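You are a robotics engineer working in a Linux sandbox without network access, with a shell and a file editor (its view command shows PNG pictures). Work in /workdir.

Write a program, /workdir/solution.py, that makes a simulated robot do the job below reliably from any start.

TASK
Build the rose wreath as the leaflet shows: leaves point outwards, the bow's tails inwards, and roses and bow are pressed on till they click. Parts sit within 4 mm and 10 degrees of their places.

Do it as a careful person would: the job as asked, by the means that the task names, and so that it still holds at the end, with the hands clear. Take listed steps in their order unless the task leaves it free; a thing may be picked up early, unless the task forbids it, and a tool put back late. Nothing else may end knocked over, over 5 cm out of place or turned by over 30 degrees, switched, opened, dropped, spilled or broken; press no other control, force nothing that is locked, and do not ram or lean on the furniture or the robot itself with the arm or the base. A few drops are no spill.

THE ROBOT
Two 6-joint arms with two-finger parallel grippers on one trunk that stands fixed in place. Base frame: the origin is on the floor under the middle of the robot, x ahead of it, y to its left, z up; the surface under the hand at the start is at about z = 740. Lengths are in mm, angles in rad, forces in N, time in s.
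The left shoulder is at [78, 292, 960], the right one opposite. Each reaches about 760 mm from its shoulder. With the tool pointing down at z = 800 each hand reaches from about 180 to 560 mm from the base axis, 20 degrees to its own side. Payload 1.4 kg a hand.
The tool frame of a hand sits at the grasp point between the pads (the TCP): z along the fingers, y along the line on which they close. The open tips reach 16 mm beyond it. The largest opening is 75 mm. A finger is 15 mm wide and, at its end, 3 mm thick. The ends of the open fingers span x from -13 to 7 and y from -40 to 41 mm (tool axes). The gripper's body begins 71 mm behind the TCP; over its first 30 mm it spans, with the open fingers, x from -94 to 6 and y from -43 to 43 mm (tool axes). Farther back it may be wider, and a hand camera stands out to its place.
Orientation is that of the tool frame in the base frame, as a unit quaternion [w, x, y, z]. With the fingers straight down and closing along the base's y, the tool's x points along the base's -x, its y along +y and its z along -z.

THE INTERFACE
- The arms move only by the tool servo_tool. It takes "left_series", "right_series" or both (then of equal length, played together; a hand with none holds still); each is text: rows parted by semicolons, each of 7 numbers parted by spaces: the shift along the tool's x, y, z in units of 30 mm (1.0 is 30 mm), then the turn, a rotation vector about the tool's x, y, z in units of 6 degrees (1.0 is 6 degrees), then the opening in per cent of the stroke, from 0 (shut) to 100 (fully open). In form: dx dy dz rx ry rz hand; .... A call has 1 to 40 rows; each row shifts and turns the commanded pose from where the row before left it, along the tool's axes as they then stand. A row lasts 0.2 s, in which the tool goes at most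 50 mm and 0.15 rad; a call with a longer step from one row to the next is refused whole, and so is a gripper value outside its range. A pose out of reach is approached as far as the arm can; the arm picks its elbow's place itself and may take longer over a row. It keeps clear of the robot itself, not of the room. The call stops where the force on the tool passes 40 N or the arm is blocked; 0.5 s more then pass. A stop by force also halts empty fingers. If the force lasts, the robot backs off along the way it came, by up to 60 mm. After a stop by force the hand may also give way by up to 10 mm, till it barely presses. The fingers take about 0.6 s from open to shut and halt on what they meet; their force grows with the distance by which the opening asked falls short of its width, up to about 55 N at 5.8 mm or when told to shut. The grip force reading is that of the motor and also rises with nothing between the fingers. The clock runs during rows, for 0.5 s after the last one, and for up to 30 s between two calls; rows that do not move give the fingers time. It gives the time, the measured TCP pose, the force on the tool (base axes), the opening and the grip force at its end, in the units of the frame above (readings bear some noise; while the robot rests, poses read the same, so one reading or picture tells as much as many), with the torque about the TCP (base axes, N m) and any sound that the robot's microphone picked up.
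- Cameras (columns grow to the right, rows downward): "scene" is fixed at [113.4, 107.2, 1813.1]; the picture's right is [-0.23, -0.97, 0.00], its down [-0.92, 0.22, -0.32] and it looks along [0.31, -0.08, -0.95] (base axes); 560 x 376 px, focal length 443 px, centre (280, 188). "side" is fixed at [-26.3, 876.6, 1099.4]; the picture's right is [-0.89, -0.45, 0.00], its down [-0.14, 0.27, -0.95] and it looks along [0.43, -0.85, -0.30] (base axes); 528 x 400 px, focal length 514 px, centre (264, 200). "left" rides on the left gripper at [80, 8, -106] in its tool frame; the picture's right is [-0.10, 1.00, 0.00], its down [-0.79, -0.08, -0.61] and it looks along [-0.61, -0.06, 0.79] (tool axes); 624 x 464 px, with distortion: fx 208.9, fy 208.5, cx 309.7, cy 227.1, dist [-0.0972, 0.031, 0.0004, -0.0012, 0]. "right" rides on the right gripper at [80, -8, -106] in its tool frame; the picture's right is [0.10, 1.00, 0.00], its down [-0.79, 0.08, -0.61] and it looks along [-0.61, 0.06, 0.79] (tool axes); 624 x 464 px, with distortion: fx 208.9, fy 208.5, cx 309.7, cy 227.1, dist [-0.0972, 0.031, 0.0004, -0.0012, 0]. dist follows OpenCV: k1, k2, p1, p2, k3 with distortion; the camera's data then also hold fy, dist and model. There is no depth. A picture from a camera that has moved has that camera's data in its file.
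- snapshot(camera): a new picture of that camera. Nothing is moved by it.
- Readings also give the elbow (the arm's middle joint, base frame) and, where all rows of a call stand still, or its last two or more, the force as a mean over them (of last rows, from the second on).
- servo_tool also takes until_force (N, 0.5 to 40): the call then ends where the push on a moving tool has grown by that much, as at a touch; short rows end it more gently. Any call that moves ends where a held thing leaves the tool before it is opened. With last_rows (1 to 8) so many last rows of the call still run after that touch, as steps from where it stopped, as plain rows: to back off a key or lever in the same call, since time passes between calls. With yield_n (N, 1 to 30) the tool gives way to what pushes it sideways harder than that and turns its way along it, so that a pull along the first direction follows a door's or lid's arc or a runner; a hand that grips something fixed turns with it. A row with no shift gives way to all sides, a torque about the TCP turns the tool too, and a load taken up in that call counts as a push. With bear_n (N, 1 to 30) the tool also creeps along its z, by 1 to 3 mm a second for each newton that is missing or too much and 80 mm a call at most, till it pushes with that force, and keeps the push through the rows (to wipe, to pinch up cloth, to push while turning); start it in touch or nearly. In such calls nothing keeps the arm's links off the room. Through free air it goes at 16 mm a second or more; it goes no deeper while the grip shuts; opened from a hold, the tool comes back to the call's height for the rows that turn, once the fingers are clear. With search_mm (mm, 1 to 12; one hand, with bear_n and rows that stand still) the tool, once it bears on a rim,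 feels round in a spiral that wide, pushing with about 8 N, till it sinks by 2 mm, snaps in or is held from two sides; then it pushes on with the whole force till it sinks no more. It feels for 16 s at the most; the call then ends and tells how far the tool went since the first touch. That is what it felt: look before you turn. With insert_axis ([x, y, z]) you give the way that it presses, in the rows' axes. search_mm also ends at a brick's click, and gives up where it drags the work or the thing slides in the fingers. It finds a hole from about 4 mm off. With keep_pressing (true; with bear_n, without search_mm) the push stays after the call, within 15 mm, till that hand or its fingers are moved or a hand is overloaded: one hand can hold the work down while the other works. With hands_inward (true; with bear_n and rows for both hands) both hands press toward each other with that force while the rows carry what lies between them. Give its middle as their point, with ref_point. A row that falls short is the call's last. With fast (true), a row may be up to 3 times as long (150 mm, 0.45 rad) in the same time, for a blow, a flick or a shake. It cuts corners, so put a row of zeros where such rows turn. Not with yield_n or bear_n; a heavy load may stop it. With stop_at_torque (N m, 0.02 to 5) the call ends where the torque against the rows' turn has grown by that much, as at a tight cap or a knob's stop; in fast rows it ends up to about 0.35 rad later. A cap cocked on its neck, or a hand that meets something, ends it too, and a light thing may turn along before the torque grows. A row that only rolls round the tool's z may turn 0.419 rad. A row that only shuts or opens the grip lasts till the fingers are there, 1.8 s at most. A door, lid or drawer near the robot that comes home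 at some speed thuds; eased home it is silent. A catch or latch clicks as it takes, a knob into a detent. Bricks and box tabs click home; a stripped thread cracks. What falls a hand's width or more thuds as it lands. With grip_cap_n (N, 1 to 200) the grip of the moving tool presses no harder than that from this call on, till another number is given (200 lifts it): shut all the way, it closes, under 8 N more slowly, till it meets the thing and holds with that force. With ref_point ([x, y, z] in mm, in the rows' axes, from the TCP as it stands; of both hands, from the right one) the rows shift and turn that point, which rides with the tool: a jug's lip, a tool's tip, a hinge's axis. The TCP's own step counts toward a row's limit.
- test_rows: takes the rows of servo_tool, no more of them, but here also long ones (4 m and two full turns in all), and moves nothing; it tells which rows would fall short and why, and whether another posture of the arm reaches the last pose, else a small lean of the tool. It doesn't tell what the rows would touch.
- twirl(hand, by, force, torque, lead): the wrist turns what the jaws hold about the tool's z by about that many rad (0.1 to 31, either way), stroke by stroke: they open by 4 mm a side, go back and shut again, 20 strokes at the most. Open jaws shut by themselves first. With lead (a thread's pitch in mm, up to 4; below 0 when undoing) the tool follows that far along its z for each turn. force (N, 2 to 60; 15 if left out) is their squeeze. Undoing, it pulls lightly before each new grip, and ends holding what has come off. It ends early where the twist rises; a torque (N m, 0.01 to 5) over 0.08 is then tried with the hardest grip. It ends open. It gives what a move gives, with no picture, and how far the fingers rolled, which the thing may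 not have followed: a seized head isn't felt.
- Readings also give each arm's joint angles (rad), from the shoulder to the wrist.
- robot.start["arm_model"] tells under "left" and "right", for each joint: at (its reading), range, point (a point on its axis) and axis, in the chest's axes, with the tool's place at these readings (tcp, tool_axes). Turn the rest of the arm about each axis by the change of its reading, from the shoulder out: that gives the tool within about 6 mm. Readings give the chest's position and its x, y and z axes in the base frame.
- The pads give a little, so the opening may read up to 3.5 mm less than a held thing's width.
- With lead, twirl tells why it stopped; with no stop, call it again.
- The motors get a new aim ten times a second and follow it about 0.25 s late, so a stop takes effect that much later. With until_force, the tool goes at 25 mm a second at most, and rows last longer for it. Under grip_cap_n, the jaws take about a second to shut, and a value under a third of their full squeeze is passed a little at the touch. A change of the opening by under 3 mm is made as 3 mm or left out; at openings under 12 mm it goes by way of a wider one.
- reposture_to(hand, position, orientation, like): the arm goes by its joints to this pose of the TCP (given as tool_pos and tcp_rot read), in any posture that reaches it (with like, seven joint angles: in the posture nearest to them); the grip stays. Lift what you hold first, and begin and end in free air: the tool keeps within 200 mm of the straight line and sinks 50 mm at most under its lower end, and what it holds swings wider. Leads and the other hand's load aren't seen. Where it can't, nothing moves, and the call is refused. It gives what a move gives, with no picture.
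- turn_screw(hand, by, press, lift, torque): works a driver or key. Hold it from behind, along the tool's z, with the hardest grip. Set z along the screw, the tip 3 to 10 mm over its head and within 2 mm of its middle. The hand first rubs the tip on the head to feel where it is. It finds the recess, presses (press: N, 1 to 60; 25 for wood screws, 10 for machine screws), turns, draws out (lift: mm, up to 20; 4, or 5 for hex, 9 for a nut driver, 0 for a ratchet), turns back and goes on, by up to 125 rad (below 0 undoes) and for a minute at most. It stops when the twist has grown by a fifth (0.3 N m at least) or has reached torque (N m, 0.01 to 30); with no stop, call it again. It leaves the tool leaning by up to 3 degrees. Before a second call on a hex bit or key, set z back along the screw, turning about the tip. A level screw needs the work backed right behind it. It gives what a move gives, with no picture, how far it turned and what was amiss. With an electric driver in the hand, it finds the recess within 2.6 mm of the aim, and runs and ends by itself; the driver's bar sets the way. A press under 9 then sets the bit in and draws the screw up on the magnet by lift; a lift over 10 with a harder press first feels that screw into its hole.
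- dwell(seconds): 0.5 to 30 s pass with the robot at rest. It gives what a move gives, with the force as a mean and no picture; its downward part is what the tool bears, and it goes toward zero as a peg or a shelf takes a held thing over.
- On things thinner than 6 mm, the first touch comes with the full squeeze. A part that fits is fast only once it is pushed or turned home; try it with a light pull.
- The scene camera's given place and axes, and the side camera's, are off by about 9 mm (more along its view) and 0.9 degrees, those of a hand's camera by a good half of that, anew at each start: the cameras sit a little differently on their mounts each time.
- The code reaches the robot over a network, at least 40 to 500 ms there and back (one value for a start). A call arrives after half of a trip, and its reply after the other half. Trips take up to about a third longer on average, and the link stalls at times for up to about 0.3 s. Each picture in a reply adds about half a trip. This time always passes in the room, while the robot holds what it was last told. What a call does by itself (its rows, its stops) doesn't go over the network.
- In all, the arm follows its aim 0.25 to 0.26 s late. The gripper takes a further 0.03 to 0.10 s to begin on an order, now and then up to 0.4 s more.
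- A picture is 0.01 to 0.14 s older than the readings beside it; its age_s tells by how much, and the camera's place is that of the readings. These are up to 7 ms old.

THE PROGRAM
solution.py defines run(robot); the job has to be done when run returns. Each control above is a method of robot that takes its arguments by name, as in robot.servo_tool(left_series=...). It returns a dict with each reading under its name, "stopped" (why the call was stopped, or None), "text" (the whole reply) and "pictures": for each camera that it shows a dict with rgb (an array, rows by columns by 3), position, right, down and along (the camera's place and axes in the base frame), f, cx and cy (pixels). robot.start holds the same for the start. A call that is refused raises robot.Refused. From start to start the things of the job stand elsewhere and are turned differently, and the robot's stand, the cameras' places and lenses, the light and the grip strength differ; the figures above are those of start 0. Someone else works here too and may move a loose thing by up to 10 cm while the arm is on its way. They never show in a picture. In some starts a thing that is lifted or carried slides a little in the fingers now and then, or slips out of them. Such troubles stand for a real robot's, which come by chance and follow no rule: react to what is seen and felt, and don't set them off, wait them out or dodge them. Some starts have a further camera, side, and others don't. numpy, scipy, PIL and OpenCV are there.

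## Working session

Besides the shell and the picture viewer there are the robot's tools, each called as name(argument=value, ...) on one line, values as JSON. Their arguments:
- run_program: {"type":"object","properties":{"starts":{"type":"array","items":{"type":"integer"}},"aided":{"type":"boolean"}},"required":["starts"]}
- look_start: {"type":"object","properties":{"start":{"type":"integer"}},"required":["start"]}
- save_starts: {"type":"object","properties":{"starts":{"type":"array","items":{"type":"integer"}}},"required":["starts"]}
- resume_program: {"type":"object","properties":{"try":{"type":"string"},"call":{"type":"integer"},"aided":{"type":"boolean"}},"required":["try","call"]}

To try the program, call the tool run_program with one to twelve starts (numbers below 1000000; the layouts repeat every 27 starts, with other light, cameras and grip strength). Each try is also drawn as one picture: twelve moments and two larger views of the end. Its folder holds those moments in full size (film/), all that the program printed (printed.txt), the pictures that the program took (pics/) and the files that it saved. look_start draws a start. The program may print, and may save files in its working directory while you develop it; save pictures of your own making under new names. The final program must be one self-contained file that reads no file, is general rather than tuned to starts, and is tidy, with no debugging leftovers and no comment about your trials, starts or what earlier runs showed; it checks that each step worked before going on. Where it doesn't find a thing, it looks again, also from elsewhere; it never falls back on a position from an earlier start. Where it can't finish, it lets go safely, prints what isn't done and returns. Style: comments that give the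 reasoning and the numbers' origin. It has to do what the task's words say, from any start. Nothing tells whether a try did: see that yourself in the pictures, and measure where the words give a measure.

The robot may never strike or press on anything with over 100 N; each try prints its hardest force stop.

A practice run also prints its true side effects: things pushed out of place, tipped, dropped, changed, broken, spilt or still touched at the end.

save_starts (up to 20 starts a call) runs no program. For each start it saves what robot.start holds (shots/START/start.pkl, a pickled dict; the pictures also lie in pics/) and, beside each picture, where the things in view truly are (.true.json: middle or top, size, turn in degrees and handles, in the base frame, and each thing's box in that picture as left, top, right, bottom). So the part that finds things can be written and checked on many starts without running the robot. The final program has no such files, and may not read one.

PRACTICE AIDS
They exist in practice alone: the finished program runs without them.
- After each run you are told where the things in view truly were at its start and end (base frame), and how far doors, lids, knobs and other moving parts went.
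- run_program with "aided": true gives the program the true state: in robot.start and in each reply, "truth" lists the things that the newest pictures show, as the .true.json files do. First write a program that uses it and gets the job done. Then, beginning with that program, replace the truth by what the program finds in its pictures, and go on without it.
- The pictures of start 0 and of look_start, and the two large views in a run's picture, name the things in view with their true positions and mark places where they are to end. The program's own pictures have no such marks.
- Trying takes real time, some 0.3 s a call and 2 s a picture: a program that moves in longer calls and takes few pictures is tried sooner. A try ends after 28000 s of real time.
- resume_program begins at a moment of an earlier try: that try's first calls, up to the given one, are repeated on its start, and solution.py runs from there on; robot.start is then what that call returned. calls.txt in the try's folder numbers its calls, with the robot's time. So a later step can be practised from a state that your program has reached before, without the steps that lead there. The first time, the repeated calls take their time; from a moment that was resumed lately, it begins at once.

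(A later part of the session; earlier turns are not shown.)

View /workdir/tmp/seen.png

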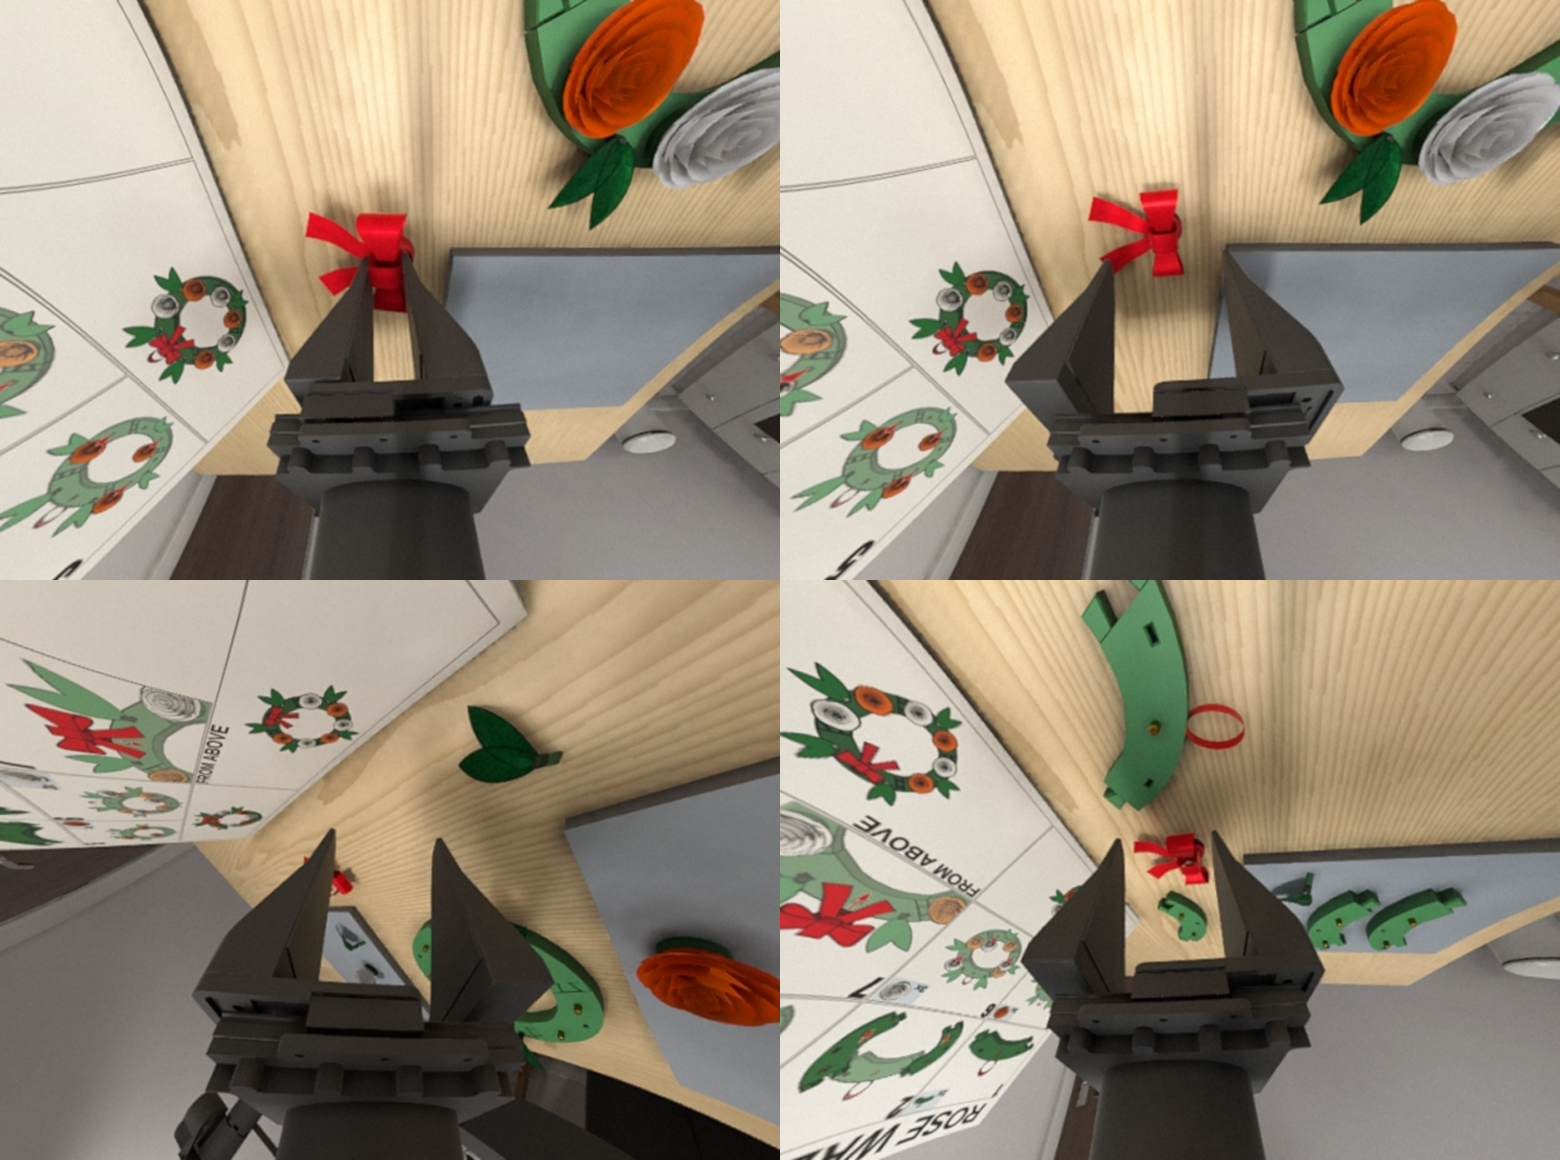

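```bash
cd /workdir && cmp solution.py tmp/final_070.py && echo "identical to tried build" ; python3 -m py_compile solution.py && echo compiles; wc -l solution.py; grep -nE "open\(|truth|imwrite|pickle|np\.load|np\.save" solution.py | head
```

```text
identical to tried build
compiles
2843 solution.py
```

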